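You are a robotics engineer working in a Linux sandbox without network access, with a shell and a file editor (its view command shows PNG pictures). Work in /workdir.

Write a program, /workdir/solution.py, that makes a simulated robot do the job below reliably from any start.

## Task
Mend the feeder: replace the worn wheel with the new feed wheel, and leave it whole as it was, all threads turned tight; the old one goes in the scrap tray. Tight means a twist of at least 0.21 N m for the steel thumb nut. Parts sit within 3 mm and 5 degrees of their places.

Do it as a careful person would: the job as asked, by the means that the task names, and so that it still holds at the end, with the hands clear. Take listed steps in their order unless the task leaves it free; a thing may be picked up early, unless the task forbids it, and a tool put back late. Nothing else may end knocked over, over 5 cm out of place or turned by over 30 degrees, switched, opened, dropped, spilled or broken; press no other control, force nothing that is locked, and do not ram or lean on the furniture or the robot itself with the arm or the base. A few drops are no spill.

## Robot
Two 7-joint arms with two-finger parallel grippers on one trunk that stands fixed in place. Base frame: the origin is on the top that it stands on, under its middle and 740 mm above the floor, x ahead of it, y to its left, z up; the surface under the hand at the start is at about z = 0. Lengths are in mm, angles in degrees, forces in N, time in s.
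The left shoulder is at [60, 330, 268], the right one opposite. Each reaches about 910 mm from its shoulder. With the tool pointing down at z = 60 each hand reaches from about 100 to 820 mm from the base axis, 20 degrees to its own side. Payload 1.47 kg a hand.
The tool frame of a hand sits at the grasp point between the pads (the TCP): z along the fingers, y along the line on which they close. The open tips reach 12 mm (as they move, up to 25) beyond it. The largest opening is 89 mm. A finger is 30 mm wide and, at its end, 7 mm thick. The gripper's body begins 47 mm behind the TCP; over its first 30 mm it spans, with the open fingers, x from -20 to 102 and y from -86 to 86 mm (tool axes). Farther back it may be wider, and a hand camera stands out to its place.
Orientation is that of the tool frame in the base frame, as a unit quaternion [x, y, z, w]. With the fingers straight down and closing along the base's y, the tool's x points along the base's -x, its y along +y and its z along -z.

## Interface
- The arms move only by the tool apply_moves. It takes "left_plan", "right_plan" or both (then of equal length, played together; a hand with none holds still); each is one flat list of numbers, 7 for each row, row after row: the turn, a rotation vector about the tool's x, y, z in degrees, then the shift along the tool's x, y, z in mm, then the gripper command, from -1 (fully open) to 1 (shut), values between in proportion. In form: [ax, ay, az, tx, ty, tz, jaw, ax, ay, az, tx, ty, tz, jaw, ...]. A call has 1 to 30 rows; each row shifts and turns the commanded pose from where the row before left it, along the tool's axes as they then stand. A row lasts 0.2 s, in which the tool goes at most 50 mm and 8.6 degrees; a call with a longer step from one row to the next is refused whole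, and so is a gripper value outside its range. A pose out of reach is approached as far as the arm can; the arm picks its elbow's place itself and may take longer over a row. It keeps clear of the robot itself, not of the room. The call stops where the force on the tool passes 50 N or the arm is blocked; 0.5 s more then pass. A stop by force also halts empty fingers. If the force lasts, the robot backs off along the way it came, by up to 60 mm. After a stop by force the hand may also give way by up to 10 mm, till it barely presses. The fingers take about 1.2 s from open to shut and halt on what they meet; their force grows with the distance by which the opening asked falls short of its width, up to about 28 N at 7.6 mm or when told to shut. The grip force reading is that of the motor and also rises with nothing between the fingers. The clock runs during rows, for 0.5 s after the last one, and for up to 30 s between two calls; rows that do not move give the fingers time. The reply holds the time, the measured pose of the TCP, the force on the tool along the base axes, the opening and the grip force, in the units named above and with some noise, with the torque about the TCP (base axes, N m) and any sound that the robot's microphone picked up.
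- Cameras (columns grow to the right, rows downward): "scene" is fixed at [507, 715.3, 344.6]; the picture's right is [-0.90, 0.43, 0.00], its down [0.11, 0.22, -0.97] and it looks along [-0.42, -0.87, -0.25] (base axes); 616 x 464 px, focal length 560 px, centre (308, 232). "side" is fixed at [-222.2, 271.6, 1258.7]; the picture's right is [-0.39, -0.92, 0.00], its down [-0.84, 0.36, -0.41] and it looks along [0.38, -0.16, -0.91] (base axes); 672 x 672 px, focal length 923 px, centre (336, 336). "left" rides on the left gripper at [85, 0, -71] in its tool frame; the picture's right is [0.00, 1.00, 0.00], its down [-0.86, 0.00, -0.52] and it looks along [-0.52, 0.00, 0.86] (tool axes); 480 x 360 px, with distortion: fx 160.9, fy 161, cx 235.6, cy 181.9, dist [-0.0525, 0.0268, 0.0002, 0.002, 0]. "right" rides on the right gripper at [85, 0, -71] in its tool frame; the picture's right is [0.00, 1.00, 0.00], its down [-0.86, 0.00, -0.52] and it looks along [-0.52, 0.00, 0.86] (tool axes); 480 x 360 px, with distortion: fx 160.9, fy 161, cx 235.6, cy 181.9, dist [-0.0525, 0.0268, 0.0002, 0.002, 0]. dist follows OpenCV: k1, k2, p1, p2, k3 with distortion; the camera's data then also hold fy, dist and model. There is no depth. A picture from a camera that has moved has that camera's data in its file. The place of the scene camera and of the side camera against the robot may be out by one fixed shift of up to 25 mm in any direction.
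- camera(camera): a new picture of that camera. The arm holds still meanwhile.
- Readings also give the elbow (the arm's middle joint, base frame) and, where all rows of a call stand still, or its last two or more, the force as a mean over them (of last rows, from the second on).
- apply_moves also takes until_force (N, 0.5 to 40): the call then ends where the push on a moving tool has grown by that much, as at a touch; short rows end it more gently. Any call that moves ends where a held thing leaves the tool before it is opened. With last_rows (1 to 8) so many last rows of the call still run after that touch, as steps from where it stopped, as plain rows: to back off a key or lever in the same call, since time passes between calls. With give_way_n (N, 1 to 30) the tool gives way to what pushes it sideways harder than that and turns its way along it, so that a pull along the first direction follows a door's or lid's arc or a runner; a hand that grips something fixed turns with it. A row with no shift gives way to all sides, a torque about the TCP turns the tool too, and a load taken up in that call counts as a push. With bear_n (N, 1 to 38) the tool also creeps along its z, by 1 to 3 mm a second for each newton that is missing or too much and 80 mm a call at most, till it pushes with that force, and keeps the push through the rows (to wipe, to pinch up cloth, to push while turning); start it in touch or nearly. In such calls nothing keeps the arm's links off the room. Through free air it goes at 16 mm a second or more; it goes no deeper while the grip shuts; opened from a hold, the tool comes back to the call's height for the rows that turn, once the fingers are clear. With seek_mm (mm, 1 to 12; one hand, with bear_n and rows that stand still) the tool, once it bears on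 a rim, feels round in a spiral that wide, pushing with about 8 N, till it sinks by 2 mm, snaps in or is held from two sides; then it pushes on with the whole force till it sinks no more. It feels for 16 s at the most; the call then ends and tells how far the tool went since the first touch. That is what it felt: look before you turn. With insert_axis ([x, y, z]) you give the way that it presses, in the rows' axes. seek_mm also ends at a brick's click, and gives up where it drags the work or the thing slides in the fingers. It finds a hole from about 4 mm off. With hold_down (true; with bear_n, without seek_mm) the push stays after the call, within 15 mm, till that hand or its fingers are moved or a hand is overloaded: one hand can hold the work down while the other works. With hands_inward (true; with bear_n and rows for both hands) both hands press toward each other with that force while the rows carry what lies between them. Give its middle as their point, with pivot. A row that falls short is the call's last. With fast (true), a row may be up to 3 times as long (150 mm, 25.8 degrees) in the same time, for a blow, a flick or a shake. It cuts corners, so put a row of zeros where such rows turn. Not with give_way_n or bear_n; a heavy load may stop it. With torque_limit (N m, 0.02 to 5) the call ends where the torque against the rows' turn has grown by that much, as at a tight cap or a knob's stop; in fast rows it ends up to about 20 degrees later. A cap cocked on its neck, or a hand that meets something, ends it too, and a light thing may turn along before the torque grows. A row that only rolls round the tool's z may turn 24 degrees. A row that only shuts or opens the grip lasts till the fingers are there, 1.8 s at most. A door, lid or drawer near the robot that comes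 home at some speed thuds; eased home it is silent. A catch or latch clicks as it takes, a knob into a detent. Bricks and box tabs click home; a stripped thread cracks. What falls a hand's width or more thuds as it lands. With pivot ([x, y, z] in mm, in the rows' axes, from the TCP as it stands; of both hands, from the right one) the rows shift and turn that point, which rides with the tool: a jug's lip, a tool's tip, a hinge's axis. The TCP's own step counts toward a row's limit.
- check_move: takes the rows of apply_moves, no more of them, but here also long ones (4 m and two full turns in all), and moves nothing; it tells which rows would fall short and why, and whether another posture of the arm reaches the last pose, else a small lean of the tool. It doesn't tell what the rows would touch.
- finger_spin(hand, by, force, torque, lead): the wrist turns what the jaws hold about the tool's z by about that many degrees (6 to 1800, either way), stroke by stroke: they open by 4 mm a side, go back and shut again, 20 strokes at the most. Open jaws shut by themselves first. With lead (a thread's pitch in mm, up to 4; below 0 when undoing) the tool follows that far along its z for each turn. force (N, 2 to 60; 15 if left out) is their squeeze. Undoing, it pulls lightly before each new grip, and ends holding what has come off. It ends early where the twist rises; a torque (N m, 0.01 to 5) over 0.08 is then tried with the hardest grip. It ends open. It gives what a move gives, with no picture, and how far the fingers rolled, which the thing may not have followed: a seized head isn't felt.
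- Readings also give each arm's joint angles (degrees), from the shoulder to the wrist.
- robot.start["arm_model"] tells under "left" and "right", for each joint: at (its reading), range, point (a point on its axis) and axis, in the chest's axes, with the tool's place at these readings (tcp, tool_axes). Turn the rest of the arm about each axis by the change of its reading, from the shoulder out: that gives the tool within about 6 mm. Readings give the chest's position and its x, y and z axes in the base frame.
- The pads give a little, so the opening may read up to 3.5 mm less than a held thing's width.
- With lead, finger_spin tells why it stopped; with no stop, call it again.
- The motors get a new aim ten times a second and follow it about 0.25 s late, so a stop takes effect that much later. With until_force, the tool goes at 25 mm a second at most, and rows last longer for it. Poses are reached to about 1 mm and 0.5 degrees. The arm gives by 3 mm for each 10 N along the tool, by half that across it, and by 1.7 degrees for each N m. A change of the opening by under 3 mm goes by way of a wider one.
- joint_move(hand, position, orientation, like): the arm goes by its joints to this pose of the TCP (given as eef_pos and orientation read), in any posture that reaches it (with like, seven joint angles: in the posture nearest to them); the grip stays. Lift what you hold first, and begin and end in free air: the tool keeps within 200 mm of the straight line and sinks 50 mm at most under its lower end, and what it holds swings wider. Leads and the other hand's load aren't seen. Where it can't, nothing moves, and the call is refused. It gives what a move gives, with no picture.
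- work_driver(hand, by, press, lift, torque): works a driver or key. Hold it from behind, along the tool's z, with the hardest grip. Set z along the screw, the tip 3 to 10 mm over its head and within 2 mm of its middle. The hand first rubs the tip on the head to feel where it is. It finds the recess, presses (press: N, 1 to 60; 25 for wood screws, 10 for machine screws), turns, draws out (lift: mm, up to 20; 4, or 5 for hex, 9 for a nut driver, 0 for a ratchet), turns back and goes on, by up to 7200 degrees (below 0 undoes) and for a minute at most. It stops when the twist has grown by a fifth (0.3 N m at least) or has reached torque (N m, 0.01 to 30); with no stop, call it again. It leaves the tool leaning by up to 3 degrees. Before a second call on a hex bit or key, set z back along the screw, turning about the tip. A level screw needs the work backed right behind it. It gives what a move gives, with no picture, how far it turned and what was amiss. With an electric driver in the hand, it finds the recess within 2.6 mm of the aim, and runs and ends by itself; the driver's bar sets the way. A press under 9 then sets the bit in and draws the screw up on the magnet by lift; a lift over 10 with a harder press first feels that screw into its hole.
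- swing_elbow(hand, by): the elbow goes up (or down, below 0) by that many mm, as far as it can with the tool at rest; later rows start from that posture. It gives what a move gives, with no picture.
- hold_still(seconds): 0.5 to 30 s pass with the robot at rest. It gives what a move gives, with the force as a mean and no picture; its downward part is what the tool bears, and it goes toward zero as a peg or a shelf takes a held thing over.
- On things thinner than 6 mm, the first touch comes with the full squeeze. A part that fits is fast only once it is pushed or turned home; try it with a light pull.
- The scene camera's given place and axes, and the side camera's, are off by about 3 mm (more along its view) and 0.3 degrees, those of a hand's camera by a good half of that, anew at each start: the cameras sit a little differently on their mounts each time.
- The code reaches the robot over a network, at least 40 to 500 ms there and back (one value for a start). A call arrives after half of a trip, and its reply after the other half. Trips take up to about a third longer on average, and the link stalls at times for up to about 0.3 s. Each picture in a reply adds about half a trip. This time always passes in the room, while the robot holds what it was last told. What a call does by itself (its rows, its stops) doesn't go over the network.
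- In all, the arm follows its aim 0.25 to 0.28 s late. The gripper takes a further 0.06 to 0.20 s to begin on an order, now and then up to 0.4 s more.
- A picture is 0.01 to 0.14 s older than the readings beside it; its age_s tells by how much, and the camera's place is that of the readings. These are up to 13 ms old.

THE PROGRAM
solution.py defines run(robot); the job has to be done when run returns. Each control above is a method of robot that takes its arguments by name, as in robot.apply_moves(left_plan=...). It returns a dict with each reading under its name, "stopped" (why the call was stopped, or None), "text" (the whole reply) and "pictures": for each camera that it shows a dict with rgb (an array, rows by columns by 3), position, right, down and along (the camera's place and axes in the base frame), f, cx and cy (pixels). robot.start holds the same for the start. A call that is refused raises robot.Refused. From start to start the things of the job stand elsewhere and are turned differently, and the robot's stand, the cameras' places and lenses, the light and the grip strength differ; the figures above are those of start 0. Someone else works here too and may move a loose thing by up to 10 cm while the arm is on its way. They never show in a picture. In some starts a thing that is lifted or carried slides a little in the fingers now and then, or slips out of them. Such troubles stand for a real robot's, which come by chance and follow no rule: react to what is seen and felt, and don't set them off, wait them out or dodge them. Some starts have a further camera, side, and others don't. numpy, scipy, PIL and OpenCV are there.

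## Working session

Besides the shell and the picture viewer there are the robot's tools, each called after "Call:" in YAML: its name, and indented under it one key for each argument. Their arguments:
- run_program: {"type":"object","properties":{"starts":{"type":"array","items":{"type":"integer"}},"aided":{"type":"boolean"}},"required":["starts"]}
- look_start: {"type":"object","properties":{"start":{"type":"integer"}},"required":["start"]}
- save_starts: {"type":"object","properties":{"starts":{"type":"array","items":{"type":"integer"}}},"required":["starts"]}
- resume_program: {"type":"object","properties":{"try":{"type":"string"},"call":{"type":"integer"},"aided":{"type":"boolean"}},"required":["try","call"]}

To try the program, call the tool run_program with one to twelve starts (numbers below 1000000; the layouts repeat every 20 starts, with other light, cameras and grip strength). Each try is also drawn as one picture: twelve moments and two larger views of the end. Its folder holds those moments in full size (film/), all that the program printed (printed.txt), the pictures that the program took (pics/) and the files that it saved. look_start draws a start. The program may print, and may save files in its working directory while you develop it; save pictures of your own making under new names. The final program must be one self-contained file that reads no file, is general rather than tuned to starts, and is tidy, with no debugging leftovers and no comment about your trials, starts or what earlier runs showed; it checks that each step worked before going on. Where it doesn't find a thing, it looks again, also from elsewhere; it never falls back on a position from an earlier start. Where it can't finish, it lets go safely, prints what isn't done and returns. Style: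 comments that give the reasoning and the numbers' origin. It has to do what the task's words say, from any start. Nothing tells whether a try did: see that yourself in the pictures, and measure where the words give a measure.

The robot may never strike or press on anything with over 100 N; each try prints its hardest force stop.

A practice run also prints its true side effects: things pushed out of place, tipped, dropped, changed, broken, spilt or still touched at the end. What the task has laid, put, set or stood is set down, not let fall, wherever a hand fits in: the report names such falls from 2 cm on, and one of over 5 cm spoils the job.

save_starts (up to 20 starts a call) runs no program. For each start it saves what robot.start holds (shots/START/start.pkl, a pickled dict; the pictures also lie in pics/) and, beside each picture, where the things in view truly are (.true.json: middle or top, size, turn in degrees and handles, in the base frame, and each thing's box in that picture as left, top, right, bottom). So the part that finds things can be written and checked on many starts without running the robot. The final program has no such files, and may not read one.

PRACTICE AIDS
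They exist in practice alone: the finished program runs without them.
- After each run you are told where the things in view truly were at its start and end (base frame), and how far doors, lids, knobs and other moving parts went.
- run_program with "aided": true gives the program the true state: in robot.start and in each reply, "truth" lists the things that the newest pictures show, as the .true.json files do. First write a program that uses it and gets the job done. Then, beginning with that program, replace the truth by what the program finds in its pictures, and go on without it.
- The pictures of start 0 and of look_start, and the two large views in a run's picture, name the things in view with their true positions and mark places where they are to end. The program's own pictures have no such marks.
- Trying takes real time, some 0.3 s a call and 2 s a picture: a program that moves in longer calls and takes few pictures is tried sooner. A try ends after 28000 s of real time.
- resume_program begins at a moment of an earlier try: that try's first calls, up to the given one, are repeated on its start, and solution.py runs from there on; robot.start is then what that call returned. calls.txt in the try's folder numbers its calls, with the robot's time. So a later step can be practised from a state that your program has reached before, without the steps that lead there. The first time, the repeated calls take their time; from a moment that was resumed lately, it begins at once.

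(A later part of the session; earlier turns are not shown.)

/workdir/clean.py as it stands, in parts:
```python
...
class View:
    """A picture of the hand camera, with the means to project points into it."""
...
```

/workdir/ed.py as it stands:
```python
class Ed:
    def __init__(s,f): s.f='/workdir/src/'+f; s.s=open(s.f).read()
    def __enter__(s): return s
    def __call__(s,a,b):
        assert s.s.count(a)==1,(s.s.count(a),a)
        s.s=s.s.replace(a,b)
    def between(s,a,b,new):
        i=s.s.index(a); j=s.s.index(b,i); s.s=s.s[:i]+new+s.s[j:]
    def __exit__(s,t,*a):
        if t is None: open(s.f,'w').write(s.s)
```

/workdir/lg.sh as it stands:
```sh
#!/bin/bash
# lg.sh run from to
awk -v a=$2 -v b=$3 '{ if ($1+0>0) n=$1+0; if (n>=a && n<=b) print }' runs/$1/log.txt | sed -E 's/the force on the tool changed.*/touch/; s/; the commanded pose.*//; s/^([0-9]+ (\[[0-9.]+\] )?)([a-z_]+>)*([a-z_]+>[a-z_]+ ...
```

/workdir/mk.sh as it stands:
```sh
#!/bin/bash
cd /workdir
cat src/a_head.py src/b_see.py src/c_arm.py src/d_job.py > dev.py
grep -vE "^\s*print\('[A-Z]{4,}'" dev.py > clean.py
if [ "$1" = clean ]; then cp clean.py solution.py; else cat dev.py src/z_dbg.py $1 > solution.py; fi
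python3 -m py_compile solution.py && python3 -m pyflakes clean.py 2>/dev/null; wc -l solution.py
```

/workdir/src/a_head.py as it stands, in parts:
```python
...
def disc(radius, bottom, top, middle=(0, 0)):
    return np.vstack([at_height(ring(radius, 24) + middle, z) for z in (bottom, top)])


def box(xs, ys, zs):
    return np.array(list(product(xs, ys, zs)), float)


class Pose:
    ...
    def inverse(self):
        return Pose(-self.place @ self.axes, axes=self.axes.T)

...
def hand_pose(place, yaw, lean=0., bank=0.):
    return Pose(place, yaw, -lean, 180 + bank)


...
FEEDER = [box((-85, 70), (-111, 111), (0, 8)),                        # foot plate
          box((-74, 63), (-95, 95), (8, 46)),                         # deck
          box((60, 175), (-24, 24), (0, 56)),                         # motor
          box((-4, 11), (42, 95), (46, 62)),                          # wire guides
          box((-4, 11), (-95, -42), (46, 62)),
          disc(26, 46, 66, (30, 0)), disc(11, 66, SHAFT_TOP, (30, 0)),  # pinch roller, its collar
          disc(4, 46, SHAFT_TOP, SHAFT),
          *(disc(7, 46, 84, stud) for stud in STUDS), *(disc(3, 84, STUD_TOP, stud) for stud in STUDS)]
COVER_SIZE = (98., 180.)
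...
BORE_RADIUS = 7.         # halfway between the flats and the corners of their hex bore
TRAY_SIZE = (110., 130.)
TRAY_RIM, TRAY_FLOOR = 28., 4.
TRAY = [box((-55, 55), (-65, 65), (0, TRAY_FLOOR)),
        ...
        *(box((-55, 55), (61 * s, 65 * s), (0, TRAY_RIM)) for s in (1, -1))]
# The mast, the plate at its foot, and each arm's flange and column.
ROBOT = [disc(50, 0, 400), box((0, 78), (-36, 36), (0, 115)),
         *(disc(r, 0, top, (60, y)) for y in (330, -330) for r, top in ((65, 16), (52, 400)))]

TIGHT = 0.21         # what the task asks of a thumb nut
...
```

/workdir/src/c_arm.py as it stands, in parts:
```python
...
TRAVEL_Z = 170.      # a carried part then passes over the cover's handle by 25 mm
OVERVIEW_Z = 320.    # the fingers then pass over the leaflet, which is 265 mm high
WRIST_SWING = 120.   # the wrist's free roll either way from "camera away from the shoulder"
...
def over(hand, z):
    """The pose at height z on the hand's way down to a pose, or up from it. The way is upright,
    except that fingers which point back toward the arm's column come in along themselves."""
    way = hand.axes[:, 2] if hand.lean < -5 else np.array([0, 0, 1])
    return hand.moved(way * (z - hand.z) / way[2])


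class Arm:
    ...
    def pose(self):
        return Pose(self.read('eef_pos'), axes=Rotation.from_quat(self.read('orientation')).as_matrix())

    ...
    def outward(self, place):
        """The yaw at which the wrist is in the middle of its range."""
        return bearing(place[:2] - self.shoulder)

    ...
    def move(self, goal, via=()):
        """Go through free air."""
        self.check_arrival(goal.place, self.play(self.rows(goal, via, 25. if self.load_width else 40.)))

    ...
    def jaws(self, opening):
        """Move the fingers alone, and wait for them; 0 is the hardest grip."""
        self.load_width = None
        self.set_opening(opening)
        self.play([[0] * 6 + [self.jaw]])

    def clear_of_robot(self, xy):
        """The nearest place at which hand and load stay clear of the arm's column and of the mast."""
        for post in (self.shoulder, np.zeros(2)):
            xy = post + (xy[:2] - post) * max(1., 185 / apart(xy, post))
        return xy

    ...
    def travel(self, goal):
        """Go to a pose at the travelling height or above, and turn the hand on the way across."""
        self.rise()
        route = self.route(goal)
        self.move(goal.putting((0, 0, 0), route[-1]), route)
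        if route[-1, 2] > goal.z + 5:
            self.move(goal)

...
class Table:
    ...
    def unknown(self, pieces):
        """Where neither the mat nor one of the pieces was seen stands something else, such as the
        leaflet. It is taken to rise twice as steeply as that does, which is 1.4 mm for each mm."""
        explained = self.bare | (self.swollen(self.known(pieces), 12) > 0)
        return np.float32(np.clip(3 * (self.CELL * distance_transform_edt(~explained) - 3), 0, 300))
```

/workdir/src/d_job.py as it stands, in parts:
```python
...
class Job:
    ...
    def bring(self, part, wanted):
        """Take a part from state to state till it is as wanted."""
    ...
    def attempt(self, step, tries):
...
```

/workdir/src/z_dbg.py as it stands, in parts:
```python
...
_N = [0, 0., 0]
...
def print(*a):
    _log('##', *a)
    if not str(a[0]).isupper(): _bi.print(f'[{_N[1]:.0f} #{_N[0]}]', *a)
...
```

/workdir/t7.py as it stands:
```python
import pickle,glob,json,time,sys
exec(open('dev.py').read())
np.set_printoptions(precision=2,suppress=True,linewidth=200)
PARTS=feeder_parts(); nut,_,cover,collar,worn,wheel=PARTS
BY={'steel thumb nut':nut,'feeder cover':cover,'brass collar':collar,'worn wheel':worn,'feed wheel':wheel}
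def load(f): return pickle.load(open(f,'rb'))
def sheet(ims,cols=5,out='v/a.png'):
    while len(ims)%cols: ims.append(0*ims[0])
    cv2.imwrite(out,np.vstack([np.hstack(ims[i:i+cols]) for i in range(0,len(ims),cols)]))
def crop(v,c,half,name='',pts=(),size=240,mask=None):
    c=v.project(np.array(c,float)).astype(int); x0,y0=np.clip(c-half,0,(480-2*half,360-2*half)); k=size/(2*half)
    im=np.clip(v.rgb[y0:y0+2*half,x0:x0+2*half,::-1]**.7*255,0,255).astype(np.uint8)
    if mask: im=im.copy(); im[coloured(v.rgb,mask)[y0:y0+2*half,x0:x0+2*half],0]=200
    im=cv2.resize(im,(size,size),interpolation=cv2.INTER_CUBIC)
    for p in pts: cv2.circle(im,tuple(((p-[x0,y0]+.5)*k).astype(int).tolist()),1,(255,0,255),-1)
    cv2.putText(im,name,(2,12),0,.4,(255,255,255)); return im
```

Call:
run_program:
  starts: [46,53,54,43]
  aided: true

```text
start 46: the program ran to its end; ended at 378 s after 198 calls; force stops 0; side effects: none; picture: runs/021_start46/film.png
truly, at the start (base frame, mm): feeder cover middle [243.0, 180.0, 98.0], turned -90.0 degrees; feed wheel middle [77.0, 218.0, 9.0], turned -60.0 degrees; pinch roller middle [273.0, 180.0, 57.0], turned -90.0 degrees; steel thumb nut middle [212.0, 252.0, 97.0], turned -90.0 degrees; steel thumb nut middle [212.0, 108.0, 97.0], turned -90.0 degrees; worn wheel middle [220.0, 180.0, 57.0], turned -90.0 degrees; scrap tray top [180.0, -135.0, 4.0], turned -47.0 degrees; leaflet middle [524.0, 127.0, 133.0], turned -91.0 degrees; scrap tray middle [180.0, -135.0, 14.0], turned -47.0 degrees
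truly, at the end (base frame, mm): feeder cover middle [333.0, 411.0, 14.0], turned 16.0 degrees; feed wheel middle [77.0, 218.0, 9.0], turned -60.0 degrees; pinch roller middle [273.0, 180.0, 57.0], turned -90.0 degrees; brass collar middle [255.0, 147.0, 54.0], turned -171.0 degrees; brass collar middle [273.0, 180.0, 75.0], turned -90.0 degrees; steel thumb nut middle [319.0, 20.0, 8.0], turned -57.0 degrees; steel thumb nut middle [244.0, 20.0, 8.0], turned -138.0 degrees; worn wheel middle [220.0, 180.0, 57.0], turned -90.0 degrees; scrap tray top [180.0, -135.0, 4.0], turned -47.0 degrees; leaflet middle [524.0, 127.0, 133.0], turned -91.0 degrees; scrap tray middle [180.0, -135.0, 14.0], turned -47.0 degrees
[338 #172] Trouble: the part slipped in the fingers.
[358 #183] Trouble: the hand has no way to get there for the collar.
[365 #186] Trouble: the hand has no way to get there for the collar.
[368 #189] Trouble: the hand has no way to get there for the collar.
[371 #192] Trouble: the hand has no way to get there for the collar.
[374 #195] Trouble: the hand has no way to get there for the collar.
[378 #198] Not done: take off the collar; scrap the worn wheel; put on the feed wheel; put on the collar; put on the cover; screw on the first thumb nut; screw on the second thumb nut; tighten the first thumb nut; tighten the second thumb nut.

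start 53: the program ran to its end; ended at 429 s after 270 calls; force stops 0; side effects: none; picture: runs/021_start53/film.png
truly, at the start (base frame, mm): feeder cover middle [193.0, 130.0, 98.0], turned -90.0 degrees; feed wheel middle [58.0, 237.0, 9.0], turned -20.0 degrees; pinch roller middle [223.0, 130.0, 57.0], turned -90.0 degrees; steel thumb nut middle [162.0, 202.0, 97.0], turned -90.0 degrees; steel thumb nut middle [162.0, 58.0, 97.0], turned -90.0 degrees; worn wheel middle [170.0, 130.0, 57.0], turned -90.0 degrees; scrap tray top [110.0, -185.0, 4.0], turned -55.0 degrees; leaflet middle [425.0, 129.0, 133.0], turned -94.0 degrees
truly, at the end (base frame, mm): feeder cover middle [258.0, 425.0, 14.0], turned 26.0 degrees; feed wheel middle [58.0, 237.0, 9.0], turned -20.0 degrees; pinch roller middle [223.0, 130.0, 57.0], turned -90.0 degrees; brass collar middle [223.0, 130.0, 75.0], turned -90.0 degrees; steel thumb nut middle [259.0, -69.0, 8.0], turned -25.0 degrees; steel thumb nut middle [200.0, -39.0, 8.0], turned -106.0 degrees; worn wheel middle [260.0, -143.0, 9.0], turned 143.0 degrees; scrap tray top [110.0, -185.0, 4.0], turned -55.0 degrees; leaflet middle [425.0, 129.0, 133.0], turned -94.0 degrees
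[340 #212] Trouble: the hand has no way to get there for the worn wheel.
[411 #255] Trouble: the hand has no way to get there for the worn wheel.
[418 #258] Trouble: the hand has no way to get there for the worn wheel.
[422 #261] Trouble: the hand has no way to get there for the worn wheel.
[424 #264] Trouble: the hand has no way to get there for the worn wheel.
[427 #267] Trouble: the hand has no way to get there for the worn wheel.
[429 #270] Not done: scrap the worn wheel; put on the feed wheel; put on the collar; put on the cover; screw on the first thumb nut; screw on the second thumb nut; tighten the first thumb nut; tighten the second thumb nut.

start 54: the program ran to its end; ended at 791 s after 525 calls; force stops 0; side effects: none; picture: runs/021_start54/film.png
truly, at the start (base frame, mm): feeder cover middle [293.0, 230.0, 98.0], turned -90.0 degrees; feed wheel middle [395.0, 3.0, 9.0], turned -62.0 degrees; pinch roller middle [323.0, 230.0, 57.0], turned -90.0 degrees; steel thumb nut middle [262.0, 302.0, 97.0], turned -90.0 degrees; steel thumb nut middle [262.0, 158.0, 97.0], turned -90.0 degrees; worn wheel middle [270.0, 230.0, 57.0], turned -90.0 degrees; scrap tray top [250.0, -53.0, 4.0], turned -97.0 degrees; leaflet middle [531.0, 273.0, 133.0], turned -88.0 degrees; scrap tray middle [250.0, -53.0, 14.0], turned -97.0 degrees
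truly, at the end (base frame, mm): feeder cover middle [293.0, 230.0, 98.0], turned -90.0 degrees; feed wheel middle [270.0, 230.0, 57.0], turned -30.0 degrees; pinch roller middle [323.0, 230.0, 57.0], turned -90.0 degrees; steel thumb nut middle [262.0, 302.0, 97.0], turned 89.0 degrees; steel thumb nut middle [262.0, 158.0, 97.0], turned 90.0 degrees; worn wheel middle [250.0, -53.0, 13.0], turned -96.0 degrees; scrap tray top [250.0, -53.0, 4.0], turned -97.0 degrees; leaflet middle [531.0, 273.0, 133.0], turned -88.0 degrees; scrap tray middle [250.0, -53.0, 14.0], turned -97.0 degrees
[791 #525] The feeder is mended.

start 43: the program ran to its end; ended at 443 s after 229 calls; force stops 0; side effects: none; picture: runs/021_start43/film.png
truly, at the start (base frame, mm): feeder cover middle [143.0, 130.0, 98.0], turned -90.0 degrees; feed wheel middle [136.0, -68.0, 9.0], turned 161.0 degrees; pinch roller middle [173.0, 130.0, 57.0], turned -90.0 degrees; steel thumb nut middle [112.0, 202.0, 97.0], turned -90.0 degrees; steel thumb nut middle [112.0, 58.0, 97.0], turned -90.0 degrees; scrap tray top [178.0, -239.0, 4.0], turned -87.0 degrees; leaflet middle [432.0, 118.0, 133.0], turned -95.0 degrees; scrap tray middle [178.0, -239.0, 14.0], turned -87.0 degrees
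truly, at the end (base frame, mm): feeder cover middle [261.0, 394.0, 14.0], turned 18.0 degrees; feed wheel middle [136.0, -68.0, 9.0], turned 161.0 degrees; pinch roller middle [173.0, 130.0, 57.0], turned -90.0 degrees; brass collar middle [185.0, 501.0, 9.0], turned -36.0 degrees; brass collar middle [173.0, 130.0, 75.0], turned -90.0 degrees; steel thumb nut middle [230.0, -86.0, 8.0], turned -122.0 degrees; steel thumb nut middle [230.0, -24.0, 8.0], turned 33.0 degrees; worn wheel middle [263.0, 517.0, 9.0], turned -47.0 degrees; scrap tray top [178.0, -239.0, 4.0], turned -87.0 degrees; leaflet middle [432.0, 118.0, 133.0], turned -95.0 degrees
[386 #196] Trouble: the hand has no way to get there for the worn wheel.
[421 #214] Trouble: the hand has no way to get there for the worn wheel.
[429 #217] Trouble: the hand has no way to get there for the worn wheel.
[433 #220] Trouble: the hand has no way to get there for the worn wheel.
[436 #223] Trouble: the hand has no way to get there for the worn wheel.
[440 #226] Trouble: the hand has no way to get there for the worn wheel.
[443 #229] Not done: scrap the worn wheel; put on the feed wheel; put on the collar; put on the cover; screw on the first thumb nut; screw on the second thumb nut; tighten the first thumb nut; tighten the second thumb nut.
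```

```bash
cd /workdir; ./lg.sh 021_start46 166 186 220; echo; ./lg.sh 021_start53 206 216 200; echo;  ./lg.sh 021_start43 190 199 200; grep -c CHK runs/021_start43/log.txt runs/021_start53/log.txt; grep CHK runs/021_start53/log.txt | cut -c1-200 | head -5; cat > u7.py <<'E'
from t7 import *
ims=[]
fs=sorted(glob.glob('runs/021_start46/p*.pkl'))[-3:]
for f in fs:
    r=load(f); v=View(r['pictures']['left'],r['mount']); ims.append(crop(v,(255,160,54),70,f[-8:],size=480))
sheet(ims,3)
E
python3 u7.py
```

```text
166 [328.4] reach_round>settle>move [220.5, 178.7, 117.2] h-0.3 tl [-0.5 -0.1] F [0.0, -0.6, 0.8] Tz -0.02 w 35.4 g 0.1  
167 [330.8] take>reach_round>feel [220.7, 178.7, 94.4] h-0.3 tl [-0.5  0. ] F [0.3, 0.1, -0.1] Tz 0.0 w 35.4 g 0.0  
168 [331.8] reach_round>settle>move [219.1, 179.4, 95.4] h-0.3 tl [ 0.3 -0.5] F [1.1, -0.2, 0.4] Tz -0.02 w 35.4 g 0.0  
169 [332.8] reach_round>settle>move [220.6, 179.8, 94.6] h0.1 tl [0.1 0.1] F [-0.2, 0.4, 0.8] Tz 0.01 w 35.4 g 0.1  
170 [334.4] take>close_on>jaws [220.8, 179.6, 94.9] h0.1 tl [0.1 0. ] F [0.2, 0.2, 0.7] Tz -0.01 w 21.7 g 27.6  
171 [337.0] lift_off>take>feel [221.0, 179.5, 129.2] h0.1 tl [-0.3  0.3] F [-1.0, 0.7, -1.0] Tz -0.03 w 21.7 g 27.7  
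172 [338.2] choose>rise>move [221.8, 178.9, 170.1] h-0.0 tl [-0.1  0.1] F [-0.3, 0.0, 0.1] Tz -0.03 w 11.2 g 1.2  
## Trouble: the part slipped in the fingers.
173 [339.2] recover>jaws [221.7, 178.9, 169.7] h-0.0 tl [-0.2  0.1] F [0.2, 0.2, -0.1] Tz 0.02 w 0.0 g 22.9 STOP row 1 (left hand): the held thing left the tool
174 [341.0] recover>unfold>unfold [219.8, 177.9, 351.3] h0.0 tl [0. 0.] F [-0.5, -0.2, 0.1] Tz -0.01 w 0.0 g 22.4  
175 [342.0] recover>unfold>unfold [228.9, 173.1, 350.4] h-0.0 tl [-0.2  0.2] F [-0.5, -0.7, 0.0] Tz -0.02 w 0.0 g 22.2  
176 [343.7] recover>unfold>unfold [289.9, 99.2, 350.1] h0.1 tl [-0.2  0.1] F [0.4, -0.7, 0.1] Tz -0.03 w 0.0 g 22.2  
177 [348.1] look_from>travel>move [220.0, 179.6, 349.0] h216.4 tl [ 0.3 -0.3] F [-0.1, 0.1, 0.7] Tz 0.06 w 88.7 g 0.1  
178 [350.1] look_from>travel>move [220.4, 179.9, 170.2] h217.1 tl [0.1 0. ] F [-0.2, -0.8, 0.4] Tz -0.04 w 88.7 g 0.1  
179 locate>look_from>look PIC 9 [(' cover', 333, 411, 14, 16, 0), (' wheel', 77, 218, 9, -60, 0), ('collar', 255, 147, 54, -171, 90), ('collar', 273, 180, 75, -90, 0), ('mb nut', 319, 20, 8, -57, 0), ('mb nut', 244, 20, 
180 [353.9] look_from>travel>move [222.8, 177.8, 170.0] h-43.2 tl [-0.3  0.2] F [0.4, 0.0, 0.3] Tz 0.0 w 88.7 g 0.0  
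181 locate>look_from>look PIC 10 [(' cover', 333, 411, 14, 16, 0), (' wheel', 77, 218, 9, -60, 0), ('collar', 255, 147, 54, -171, 90), ('collar', 273, 180, 75, -90, 0), ('mb nut', 319, 20, 8, -57, 0), ('mb nut', 244, 20,
182 [357.8] look_from>travel>move [219.6, 178.9, 170.7] h56.8 tl [0.2 0.1] F [-0.6, -0.4, 0.4] Tz -0.01 w 88.7 g 0.1  
183 locate>look_from>look PIC 11 [(' cover', 333, 411, 14, 16, 0), (' wheel', 77, 218, 9, -60, 0), ('collar', 255, 147, 54, -171, 90), ('collar', 273, 180, 75, -90, 0), ('mb nut', 319, 20, 8, -57, 0), ('mb nut', 244, 20,
## LOCATE collar [255. 145.  58.] [255.31 147.36  52.26] 95 -80 0.73
## Trouble: the hand has no way to get there for the collar.
184 [361.9] recover>unfold>unfold [220.4, 179.7, 349.3] h56.6 tl [0.3 0. ] F [0.2, -0.6, 0.9] Tz -0.02 w 88.7 g 0.1  
185 [362.9] recover>unfold>unfold [227.7, 172.1, 350.5] h56.6 tl [0.2 0.1] F [0.9, -0.1, 0.5] Tz 0.01 w 88.7 g 0.1  
186 [364.8] recover>unfold>unfold [289.8, 99.9, 350.5] h0.1 tl [0.2 0.1] F [-0.4, -0.4, -0.3] Tz 0.0 w 88.7 g 0.1  
## Trouble: the hand has no way to get there for the collar.

206 [330.1] reach_round>settle>move [170.6, 129.1, 95.9] h-0.3 tl [ 0.1 -0. ] F [-0.2, -0.4, 0.1] Tz -0.02 w 65.7 g 0.1  
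207 [330.8] reach_round>settle>move [170.0, 129.6, 97.8] h0.2 tl [0.1 0. ] F [0.2, -0.3, 0.2] Tz -0.01 w 65.7 g 0.0  
208 [333.0] take>reach_round>feel [170.3, 130.0, 73.2] h0.2 tl [0.1 0.1] F [0.6, 0.6, 1.0] Tz 0.0 w 65.7 g 0.0  
209 [333.8] reach_round>settle>move [170.4, 129.8, 74.6] h0.2 tl [-0.5 -0.1] F [-1.2, 0.0, 1.1] Tz 0.0 w 65.7 g 0.1  
210 [335.6] take>close_on>jaws [170.5, 129.6, 74.7] h0.2 tl [-0.5 -0. ] F [0.3, 0.4, -0.5] Tz 0.01 w 52.1 g 28.2  
211 [338.8] lift_off>take>feel [170.1, 128.4, 126.2] h0.2 tl [-0.5 -0.1] F [0.2, -0.1, -1.2] Tz -0.03 w 52.1 g 27.7  
212 [339.8] choose>rise>move [169.2, 128.1, 168.9] h0.2 tl [-0.5 -0.1] F [0.6, -0.2, -1.4] Tz -0.02 w 52.1 g 27.7  
## Trouble: the hand has no way to get there for the worn wheel.
213 [340.5] recover>jaws [169.5, 127.9, 168.8] h0.2 tl [-0.5 -0.1] F [0.0, 0.2, -0.8] Tz 0.0 w 52.1 g 27.6  
214 [342.1] recover>unfold>unfold [169.2, 130.6, 350.2] h0.2 tl [-0.5 -0.1] F [0.1, 0.6, -1.3] Tz -0.01 w 52.1 g 27.6  
215 [342.9] recover>unfold>unfold [169.5, 127.5, 350.4] h0.2 tl [-0.5 -0. ] F [0.0, 0.5, -1.7] Tz 0.02 w 52.1 g 28.4  
216 [344.3] recover>unfold>unfold [290.1, 99.9, 349.9] h0.1 tl [0.2 0. ] F [-0.8, 0.2, -1.1] Tz 0.03 w 52.1 g 27.3  

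190 [374.1] reach_round>settle>move [119.7, 133.4, 97.4] h0.1 tl [-0.1  0.1] F [-0.2, -0.4, -0.3] Tz 0.01 w 65.7 g 0.1  
191 [375.2] reach_round>settle>move [118.5, 130.3, 97.0] h-0.0 tl [ 0.3 -0.3] F [-0.5, 0.0, -0.5] Tz -0.02 w 65.7 g 0.1  
192 [377.6] take>reach_round>feel [118.0, 130.8, 73.9] h-0.0 tl [ 0.2 -0.3] F [0.1, 0.0, 0.3] Tz -0.01 w 65.7 g 0.0  
193 [378.7] reach_round>settle>move [118.6, 130.1, 75.1] h0.0 tl [0. 0.] F [-1.0, 0.6, 0.4] Tz 0.02 w 65.7 g 0.0  
194 [380.9] take>close_on>jaws [118.5, 130.3, 74.9] h0.0 tl [0. 0.] F [0.4, 0.3, 0.1] Tz -0.02 w 51.8 g 27.2  
195 [384.3] lift_off>take>feel [118.9, 129.0, 126.4] h0.0 tl [0. 0.] F [-0.4, 0.4, -1.3] Tz -0.02 w 51.8 g 27.3  
196 [385.6] choose>rise>move [118.3, 129.6, 167.5] h0.0 tl [0. 0.] F [-0.7, -0.1, -2.1] Tz 0.0 w 51.8 g 27.7  
## Trouble: the hand has no way to get there for the worn wheel.
197 [386.7] recover>jaws [118.2, 129.6, 167.3] h0.0 tl [0. 0.] F [0.7, -0.5, -1.8] Tz -0.02 w 51.8 g 27.1  
198 [388.6] recover>unfold>unfold [118.2, 130.5, 351.5] h0.0 tl [0.  0.1] F [0.0, 0.5, -1.8] Tz 0.02 w 51.8 g 27.8  
199 [389.6] recover>unfold>unfold [124.3, 107.0, 350.8] h0.0 tl [0.  0.1] F [0.2, -0.3, -1.6] Tz 0.04 w 51.8 g 27.4  
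runs/021_start43/log.txt:0
runs/021_start53/log.txt:1
242 scrap>park>choose>reaches CHK : row 4 (row 4: the arm is stretched; short by 5.0 mm and 3.0 degrees; another postu
```

View /workdir/v/a.png

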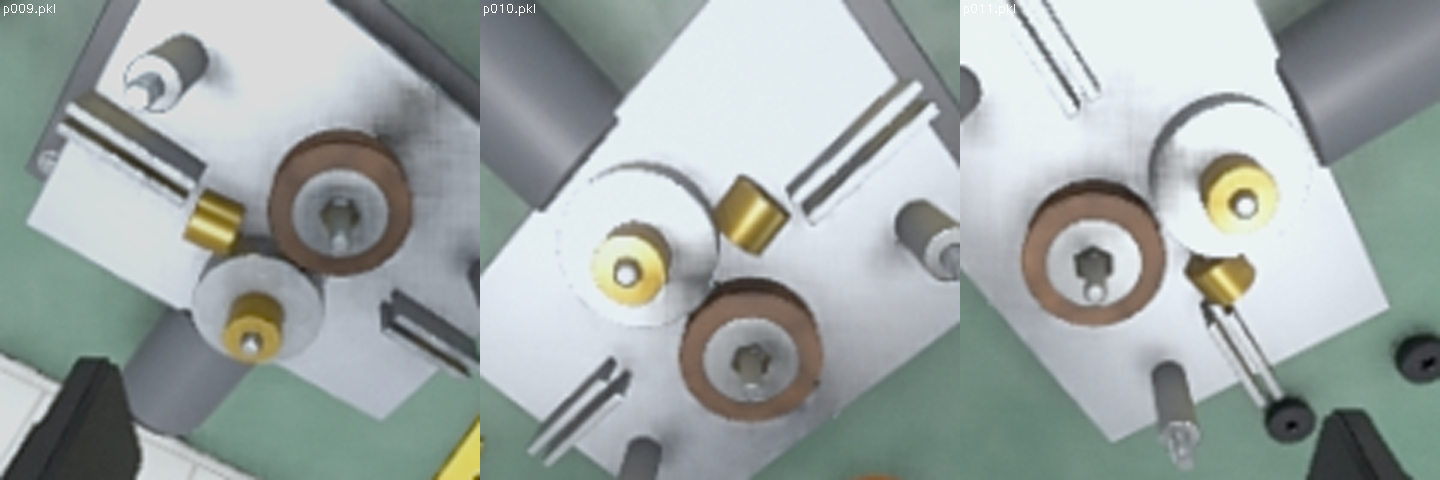

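```bash
cd /workdir; python3 - <<'E'
from ed import Ed
with Ed('a_head.py') as e:
    e("""# The mast, the plate at its foot, and each arm's flange and column.
ROBOT = [disc(50, 0, 400), box((0, 78), (-36, 36), (0, 115)),
         *(disc(r, 0, top, (60, y)) for y in (330, -330) for r, top in ((65, 16), (52, 400)))]
""","""# The mast, the plate at its foot, and each arm's flange and column, as high as the hand is; farther
# up the robot keeps clear of itself.
ROBOT = [disc(50, 0, 180), box((0, 78), (-36, 36), (0, 115)),
         *(disc(r, 0, top, (60, y)) for y in (330, -330) for r, top in ((65, 16), (52, 180)))]
""")
    e("box((-74, 63), (-95, 95), (8, 46)),","box((-74, 63), (-95, 95), (8, 43)),")
    e.s=e.s.replace("(46, 62)","(43, 62)").replace("disc(4, 46,","disc(4, 43,").replace("disc(7, 46,","disc(7, 43,").replace("disc(26, 46, 66","disc(26, 48, 66")
with Ed('c_arm.py') as e:
    e("- 3), 0, 300))","- 3), 0, LEAFLET_TOP))")
    e("OVERVIEW_Z = 320.    # the fingers then pass over the leaflet, which is 265 mm high","OVERVIEW_Z = LEAFLET_TOP + 55")
with Ed('a_head.py') as e:
    e("TRAY_SIZE = (110., 130.)\n","LEAFLET_TOP = 265.\nTRAY_SIZE = (110., 130.)\n")
E
cat > src/z_drop.py <<'E'


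# ---- drop test
import random as _r
_rng = _r.Random()
_PLAN = {'first thumb nut': 3, 'second thumb nut': 3, 'cover': 3, 'collar': 3, 'worn wheel': 3, 'feed wheel': 3}
def _drop(job, part):
    arm = job.arm
    seat = job.seat(part).place
    d, a = _rng.choice([0, 0, 30, 60, 90, 120]) * (1.4 if part.is_cover else 1), _rng.uniform(0, 6.283)
    xy = arm.clear_of_robot(seat[:2] + d * np.array([np.cos(a), np.sin(a)])) if d else seat[:2] + [_rng.uniform(-3, 3), _rng.uniform(-3, 3)]
    arm.travel(hand_pose([*xy, TRAVEL_Z], arm.outward(xy) + _rng.uniform(-90, 90), _rng.uniform(-6, 6), _rng.uniform(-4, 4)))
    arm.move(over(arm.pose, _rng.uniform(150, 170)))
    part.pose = arm.pose @ part.hold
    arm.jaws(part.opening); part.state = 'lost'
    print('DROP', part.name, job.feeder.inverse()(part.pose.place))
def _steps(job):
    yield 'ready', job.make_ready
    yield 'survey', job.survey
    def test(part):
        for k in range(_PLAN[part.name]):
            if not job.attempt(lambda: job.bring(part, lambda: part.state == 'held'), 3): break
            _drop(job, part)
            t0 = _N[1]
            ok = job.attempt(partial(job.take_off, part), 3)
            print('RESULT', part.name, ok, round(_N[1] - t0))
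            if not ok:
                job.attempt(job.recover, 1); job.attempt(job.let_go, 2); break
        else:
            job.attempt(partial(job.take_off, part), 3)
    for part in job.parts:
        yield part.name, partial(test, part)
Job.steps = _steps
E
./mk.sh src/z_drop.py
```

```text
1448 solution.py
```

Call:
run_program:
  starts: [61,62,64,68]
  aided: true

```text
start 61: the program ran to its end; ended at 2417 s after 1168 calls; force stops 0; side effects: none; picture: runs/022_start61/film.png
truly, at the start (base frame, mm): feeder cover middle [293.0, 180.0, 98.0], turned -90.0 degrees; feed wheel middle [161.0, 31.0, 9.0], turned -168.0 degrees; pinch roller middle [323.0, 180.0, 57.0], turned -90.0 degrees; steel thumb nut middle [262.0, 252.0, 97.0], turned -90.0 degrees; steel thumb nut middle [262.0, 108.0, 97.0], turned -90.0 degrees; worn wheel middle [270.0, 180.0, 57.0], turned -90.0 degrees; scrap tray top [401.0, -95.0, 4.0], turned -76.0 degrees; leaflet middle [539.0, 251.0, 133.0], turned -81.0 degrees; scrap tray middle [401.0, -95.0, 14.0], turned -76.0 degrees
truly, at the end (base frame, mm): feeder cover middle [243.0, 735.0, 14.0], turned 155.0 degrees; feed wheel middle [290.0, 5.0, 9.0], turned 108.0 degrees; pinch roller middle [323.0, 180.0, 57.0], turned -90.0 degrees; brass collar middle [326.0, 138.0, 54.0], turned 168.0 degrees; brass collar middle [323.0, 180.0, 75.0], turned -90.0 degrees; steel thumb nut middle [16.0, 111.0, 8.0], turned 160.0 degrees; steel thumb nut middle [402.0, 335.0, 8.0], turned -57.0 degrees; worn wheel middle [318.0, 356.0, 9.0], turned -149.0 degrees; scrap tray top [401.0, -95.0, 4.0], turned -76.0 degrees; scrap tray middle [401.0, -95.0, 14.0], turned -76.0 degrees; leaflet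 middle [539.0, 251.0, 133.0], turned -81.0 degrees
[282 #137] Trouble: the first thumb nut is nowhere to be seen.
[434 #197] Trouble: the first thumb nut is nowhere to be seen.
[587 #257] Trouble: the first thumb nut is nowhere to be seen.
[844 #373] Trouble: the second thumb nut is nowhere to be seen.
[995 #432] Trouble: the second thumb nut is nowhere to be seen.
[1143 #491] Trouble: the second thumb nut is nowhere to be seen.
[1306 #580] Trouble: the cover did not come to bear where it should.
[1332 #591] Trouble: the cover did not come to bear where it should.
[1360 #602] Trouble: the cover did not come to bear where it should.
[1386 #613] Trouble: the cover did not come to bear where it should.
[1414 #624] Trouble: the cover did not come to bear where it should.
[1770 #808] Trouble: the collar cannot be got to lie as it has to.
[1914 #889] Trouble: the fingers did not close on the collar.
[1973 #924] Trouble: the hand has no way to get there for the collar.
[1981 #927] Trouble: the hand has no way to get there for the collar.
[1984 #930] Trouble: the hand has no way to get there for the collar.
[2218 #1052] Trouble: the hand has no way to get there for the worn wheel.
[2225 #1055] Trouble: the hand has no way to get there for the worn wheel.
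[2228 #1058] Trouble: the hand has no way to get there for the worn wheel.
[2417 #1168] The feeder is mended.

start 62: the program ran to its end; ended at 2321 s after 1038 calls; force stops 1, the hardest at 59 N; side effects: none; picture: runs/022_start62/film.png
truly, at the start (base frame, mm): feeder cover middle [193.0, 130.0, 98.0], turned -90.0 degrees; feed wheel middle [151.0, -26.0, 9.0], turned 170.0 degrees; pinch roller middle [223.0, 130.0, 57.0], turned -90.0 degrees; steel thumb nut middle [162.0, 202.0, 97.0], turned -90.0 degrees; steel thumb nut middle [162.0, 58.0, 97.0], turned -90.0 degrees; worn wheel middle [170.0, 130.0, 57.0], turned -90.0 degrees; scrap tray top [97.0, -155.0, 4.0], turned 8.0 degrees; leaflet middle [456.0, 86.0, 133.0], turned -74.0 degrees
truly, at the end (base frame, mm): feeder cover middle [194.0, 130.0, 97.0], turned -90.0 degrees; feed wheel middle [304.0, -83.0, 9.0], turned 106.0 degrees; pinch roller middle [223.0, 130.0, 57.0], turned -90.0 degrees; steel thumb nut middle [143.0, 317.0, 13.0], turned 153.0 degrees; steel thumb nut middle [217.0, 133.0, 96.0], turned -113.0 degrees; worn wheel middle [170.0, 130.0, 57.0], turned -90.0 degrees; scrap tray top [97.0, -155.0, 4.0], turned 8.0 degrees; scrap tray middle [97.0, -155.0, 14.0], turned 8.0 degrees; leaflet middle [554.0, 42.0, 133.0], turned -90.0 degrees
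[290 #133] Trouble: the first thumb nut is nowhere to be seen.
[406 #177] Trouble: the left arm did not get to [ -5. 503. 170.]: it fell short.
[559 #236] Trouble: the first thumb nut is nowhere to be seen.
[832 #358] Trouble: the second thumb nut is nowhere to be seen.
[965 #407] Trouble: the second thumb nut is nowhere to be seen.
[1122 #468] Trouble: the second thumb nut is nowhere to be seen.
[1147 #479] Trouble: the fingers met something beside the cover.
[1182 #495] Trouble: the fingers met something beside the cover.
[1218 #511] Trouble: the fingers met something beside the cover.
[1229 #519] Trouble: the fingers met something beside the collar.
[1373 #579] Trouble: the collar is nowhere to be seen.
[1523 #639] Trouble: the collar is nowhere to be seen.
[1537 #647] Trouble: the fingers met something beside the worn wheel.
[1836 #790] Trouble: the left arm did not get to [600. -95. 171.]: stopped in row 20 (left hand): the force on the tool passed its limit at 59 N (the readings are from after the stop); the commanded pose is now the measured one.
[2158 #948] Trouble: the worn wheel cannot be got to lie as it has to.
[2228 #991] Trouble: the feed wheel did not come to bear where it should.
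[2251 #1002] Trouble: the feed wheel did not come to bear where it should.
[2274 #1013] Trouble: the feed wheel did not come to bear where it should.
[2296 #1024] Trouble: the worn wheel did not come to bear where it should.
[2317 #1035] Trouble: the worn wheel did not come to bear where it should.
[2321 #1038] The feeder is mended.

start 64: the program ran to its end; ended at 1868 s after 892 calls; force stops 0; side effects: worn wheel was dropped, not set down; picture: runs/022_start64/film.png
truly, at the start (base frame, mm): feeder cover middle [293.0, 130.0, 98.0], turned -90.0 degrees; feed wheel middle [134.0, 77.0, 9.0], turned 125.0 degrees; brass collar middle [270.0, 130.0, 75.0], turned -90.0 degrees; steel thumb nut middle [262.0, 202.0, 97.0], turned -90.0 degrees; steel thumb nut middle [262.0, 58.0, 97.0], turned -90.0 degrees; worn wheel middle [270.0, 130.0, 57.0], turned -90.0 degrees; scrap tray top [271.0, -101.0, 4.0], turned -82.0 degrees; leaflet middle [525.0, 117.0, 133.0], turned -107.0 degrees; scrap tray middle [271.0, -101.0, 14.0], turned -82.0 degrees
truly, at the end (base frame, mm): feeder cover middle [192.0, 495.0, 14.0], turned -39.0 degrees; feed wheel middle [347.0, 470.0, 9.0], turned -50.0 degrees; pinch roller middle [323.0, 130.0, 57.0], turned -90.0 degrees; brass collar middle [195.0, 91.0, 9.0], turned 19.0 degrees; brass collar middle [323.0, 131.0, 75.0], turned -89.0 degrees; steel thumb nut middle [334.0, -40.0, 13.0], turned 4.0 degrees; steel thumb nut middle [291.0, 285.0, 8.0], turned -37.0 degrees; worn wheel middle [192.0, 141.0, 13.0], turned -26.0 degrees; scrap tray top [271.0, -101.0, 4.0], turned -82.0 degrees; leaflet middle [526.0, 117.0, 133.0], turned -107.0 degrees
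[266 #123] Trouble: the first thumb nut is nowhere to be seen.
[392 #169] Trouble: the first thumb nut is nowhere to be seen.
[521 #215] Trouble: the first thumb nut is nowhere to be seen.
[787 #343] Trouble: the part slipped in the fingers.
[856 #378] Trouble: the hand has no way to get there for the second thumb nut.
[866 #381] Trouble: the hand has no way to get there for the second thumb nut.
[1173 #535] Trouble: the part slipped in the fingers.
[1500 #699] Trouble: the cover cannot be got to lie as it has to.
[1520 #710] Trouble: the cover did not come to bear where it should.
[1546 #721] Trouble: the cover did not come to bear where it should.
[1554 #724] Trouble: the part slipped in the fingers.
[1593 #748] Trouble: the hand has no way to get there for the collar.
[1600 #751] Trouble: the hand has no way to get there for the collar.
[1603 #754] Trouble: the hand has no way to get there for the collar.
[1634 #772] Trouble: the hand has no way to get there for the worn wheel.
[1642 #775] Trouble: the hand has no way to get there for the worn wheel.
[1645 #778] Trouble: the hand has no way to get there for the worn wheel.
[1768 #845] Trouble: the feed wheel did not come to bear where it should.
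[1791 #856] Trouble: the feed wheel did not come to bear where it should.
[1815 #867] Trouble: the feed wheel did not come to bear where it should.
[1840 #878] Trouble: the feed wheel did not come to bear where it should.
[1864 #889] Trouble: the feed wheel did not come to bear where it should.
[1868 #892] The feeder is mended.

start 68: the program ran to its end; ended at 2339 s after 1035 calls; force stops 0; side effects: none; picture: runs/022_start68/film.png
truly, at the start (base frame, mm): feeder cover middle [343.0, 80.0, 98.0], turned -90.0 degrees; feed wheel middle [183.0, 1.0, 9.0], turned -23.0 degrees; pinch roller middle [373.0, 80.0, 57.0], turned -90.0 degrees; steel thumb nut middle [312.0, 152.0, 97.0], turned -90.0 degrees; steel thumb nut middle [312.0, 8.0, 97.0], turned -90.0 degrees; worn wheel middle [320.0, 80.0, 57.0], turned -90.0 degrees; scrap tray top [178.0, -112.0, 4.0], turned 179.0 degrees; leaflet middle [595.0, 55.0, 133.0], turned -83.0 degrees; scrap tray middle [178.0, -112.0, 14.0], turned 179.0 degrees
truly, at the end (base frame, mm): feeder cover middle [473.0, 472.0, 14.0], turned 19.0 degrees; feed wheel middle [239.0, 142.0, 12.0], turned -5.0 degrees; pinch roller middle [373.0, 80.0, 57.0], turned -90.0 degrees; brass collar middle [223.0, -371.0, 10.0], turned -74.0 degrees; brass collar middle [373.0, 80.0, 75.0], turned -90.0 degrees; steel thumb nut middle [470.0, 150.0, 8.0], turned -161.0 degrees; steel thumb nut middle [350.0, 246.0, 13.0], turned -154.0 degrees; worn wheel middle [316.0, 43.0, 70.0], turned -123.0 degrees; scrap tray top [177.0, -115.0, 4.0], turned 177.0 degrees; leaflet middle [601.0, 55.0, 133.0], turned -83.0 degrees; scrap tray middle [177.0, -115.0, 14.0], turned 177.0 degrees
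[514 #223] Trouble: the first thumb nut is nowhere to be seen.
[654 #270] Trouble: the first thumb nut is nowhere to be seen.
[790 #316] Trouble: the first thumb nut is nowhere to be seen.
[950 #396] Trouble: the hand has no way to get there for the second thumb nut.
[960 #399] Trouble: the hand has no way to get there for the second thumb nut.
[964 #402] Trouble: the hand has no way to get there for the second thumb nut.
[1057 #446] Trouble: the cover did not come to bear where it should.
[1080 #456] Trouble: the part slipped in the fingers.
[1311 #564] Trouble: the cover did not come to bear where it should.
[1458 #631] Trouble: the left arm did not get to [180.  96. 170.]: it fell short.
[1644 #729] Trouble: the collar did not come to bear where it should.
[1678 #743] Trouble: the left arm did not get to [187.  96. 171.]: it fell short.
[1967 #876] Trouble: the part slipped in the fingers.
[2153 #950] Trouble: the worn wheel is nowhere to be seen.
[2224 #979] Trouble: the hand has no way to get there for the worn wheel.
[2235 #982] Trouble: the hand has no way to get there for the worn wheel.
[2325 #1029] Trouble: the hand has no way to get there for the feed wheel.
[2335 #1032] Trouble: the hand has no way to get there for the feed wheel.
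[2338 #1035] Trouble: the hand has no way to get there for the feed wheel.
[2338 #1035] The feeder is mended.
```

```bash
cd /workdir; ls; cat mk.sh; wc -l src/*.py; ls runs | tail -20
```

```text
__pycache__
clean.py
dev.py
e1.py
e10.py
e11.py
e12.py
e13.py
e2.py
e3.py
e4.py
e5.py
e6.py
e7.py
e8.py
e9.py
ed.py
fk.py
fk2.py
fk3.py
fk4.py
lg.sh
lib0.py
lib1.py
mk.sh
mont.py
per.py
pics
pk.py
pr.sh
runs
s1.py
shots
solution.py
src
src_v1
start0
t1.py
t2.py
t3.py
t4.py
t5.py
t6.py
t7.py
t8.py
tab.py
tb.py
u1.py
u2.py
u3.py
u4.py
u5.py
u6.py
u7.py
v
w1.py
#!/bin/bash
cd /workdir
cat src/a_head.py src/b_see.py src/c_arm.py src/d_job.py > dev.py
grep -vE "^\s*print\('[A-Z]{4,}'" dev.py > clean.py
if [ "$1" = clean ]; then cp clean.py solution.py; else cat dev.py src/z_dbg.py $1 > solution.py; fi
python3 -m py_compile solution.py && python3 -m pyflakes clean.py 2>/dev/null; wc -l solution.py
  205 src/a_head.py
  271 src/b_see.py
  231 src/c_arm.py
  656 src/d_job.py
   52 src/z_dbg.py
   33 src/z_drop.py
 1448 total
017_start33
017_start4
018_start41
018_start42
018_start43
018_start44
018_start46
018_start48
018_start53
018_start54
019_start43
020_start41
021_start43
021_start46
021_start53
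021_start54
022_start61
022_start62
022_start64
022_start68
```

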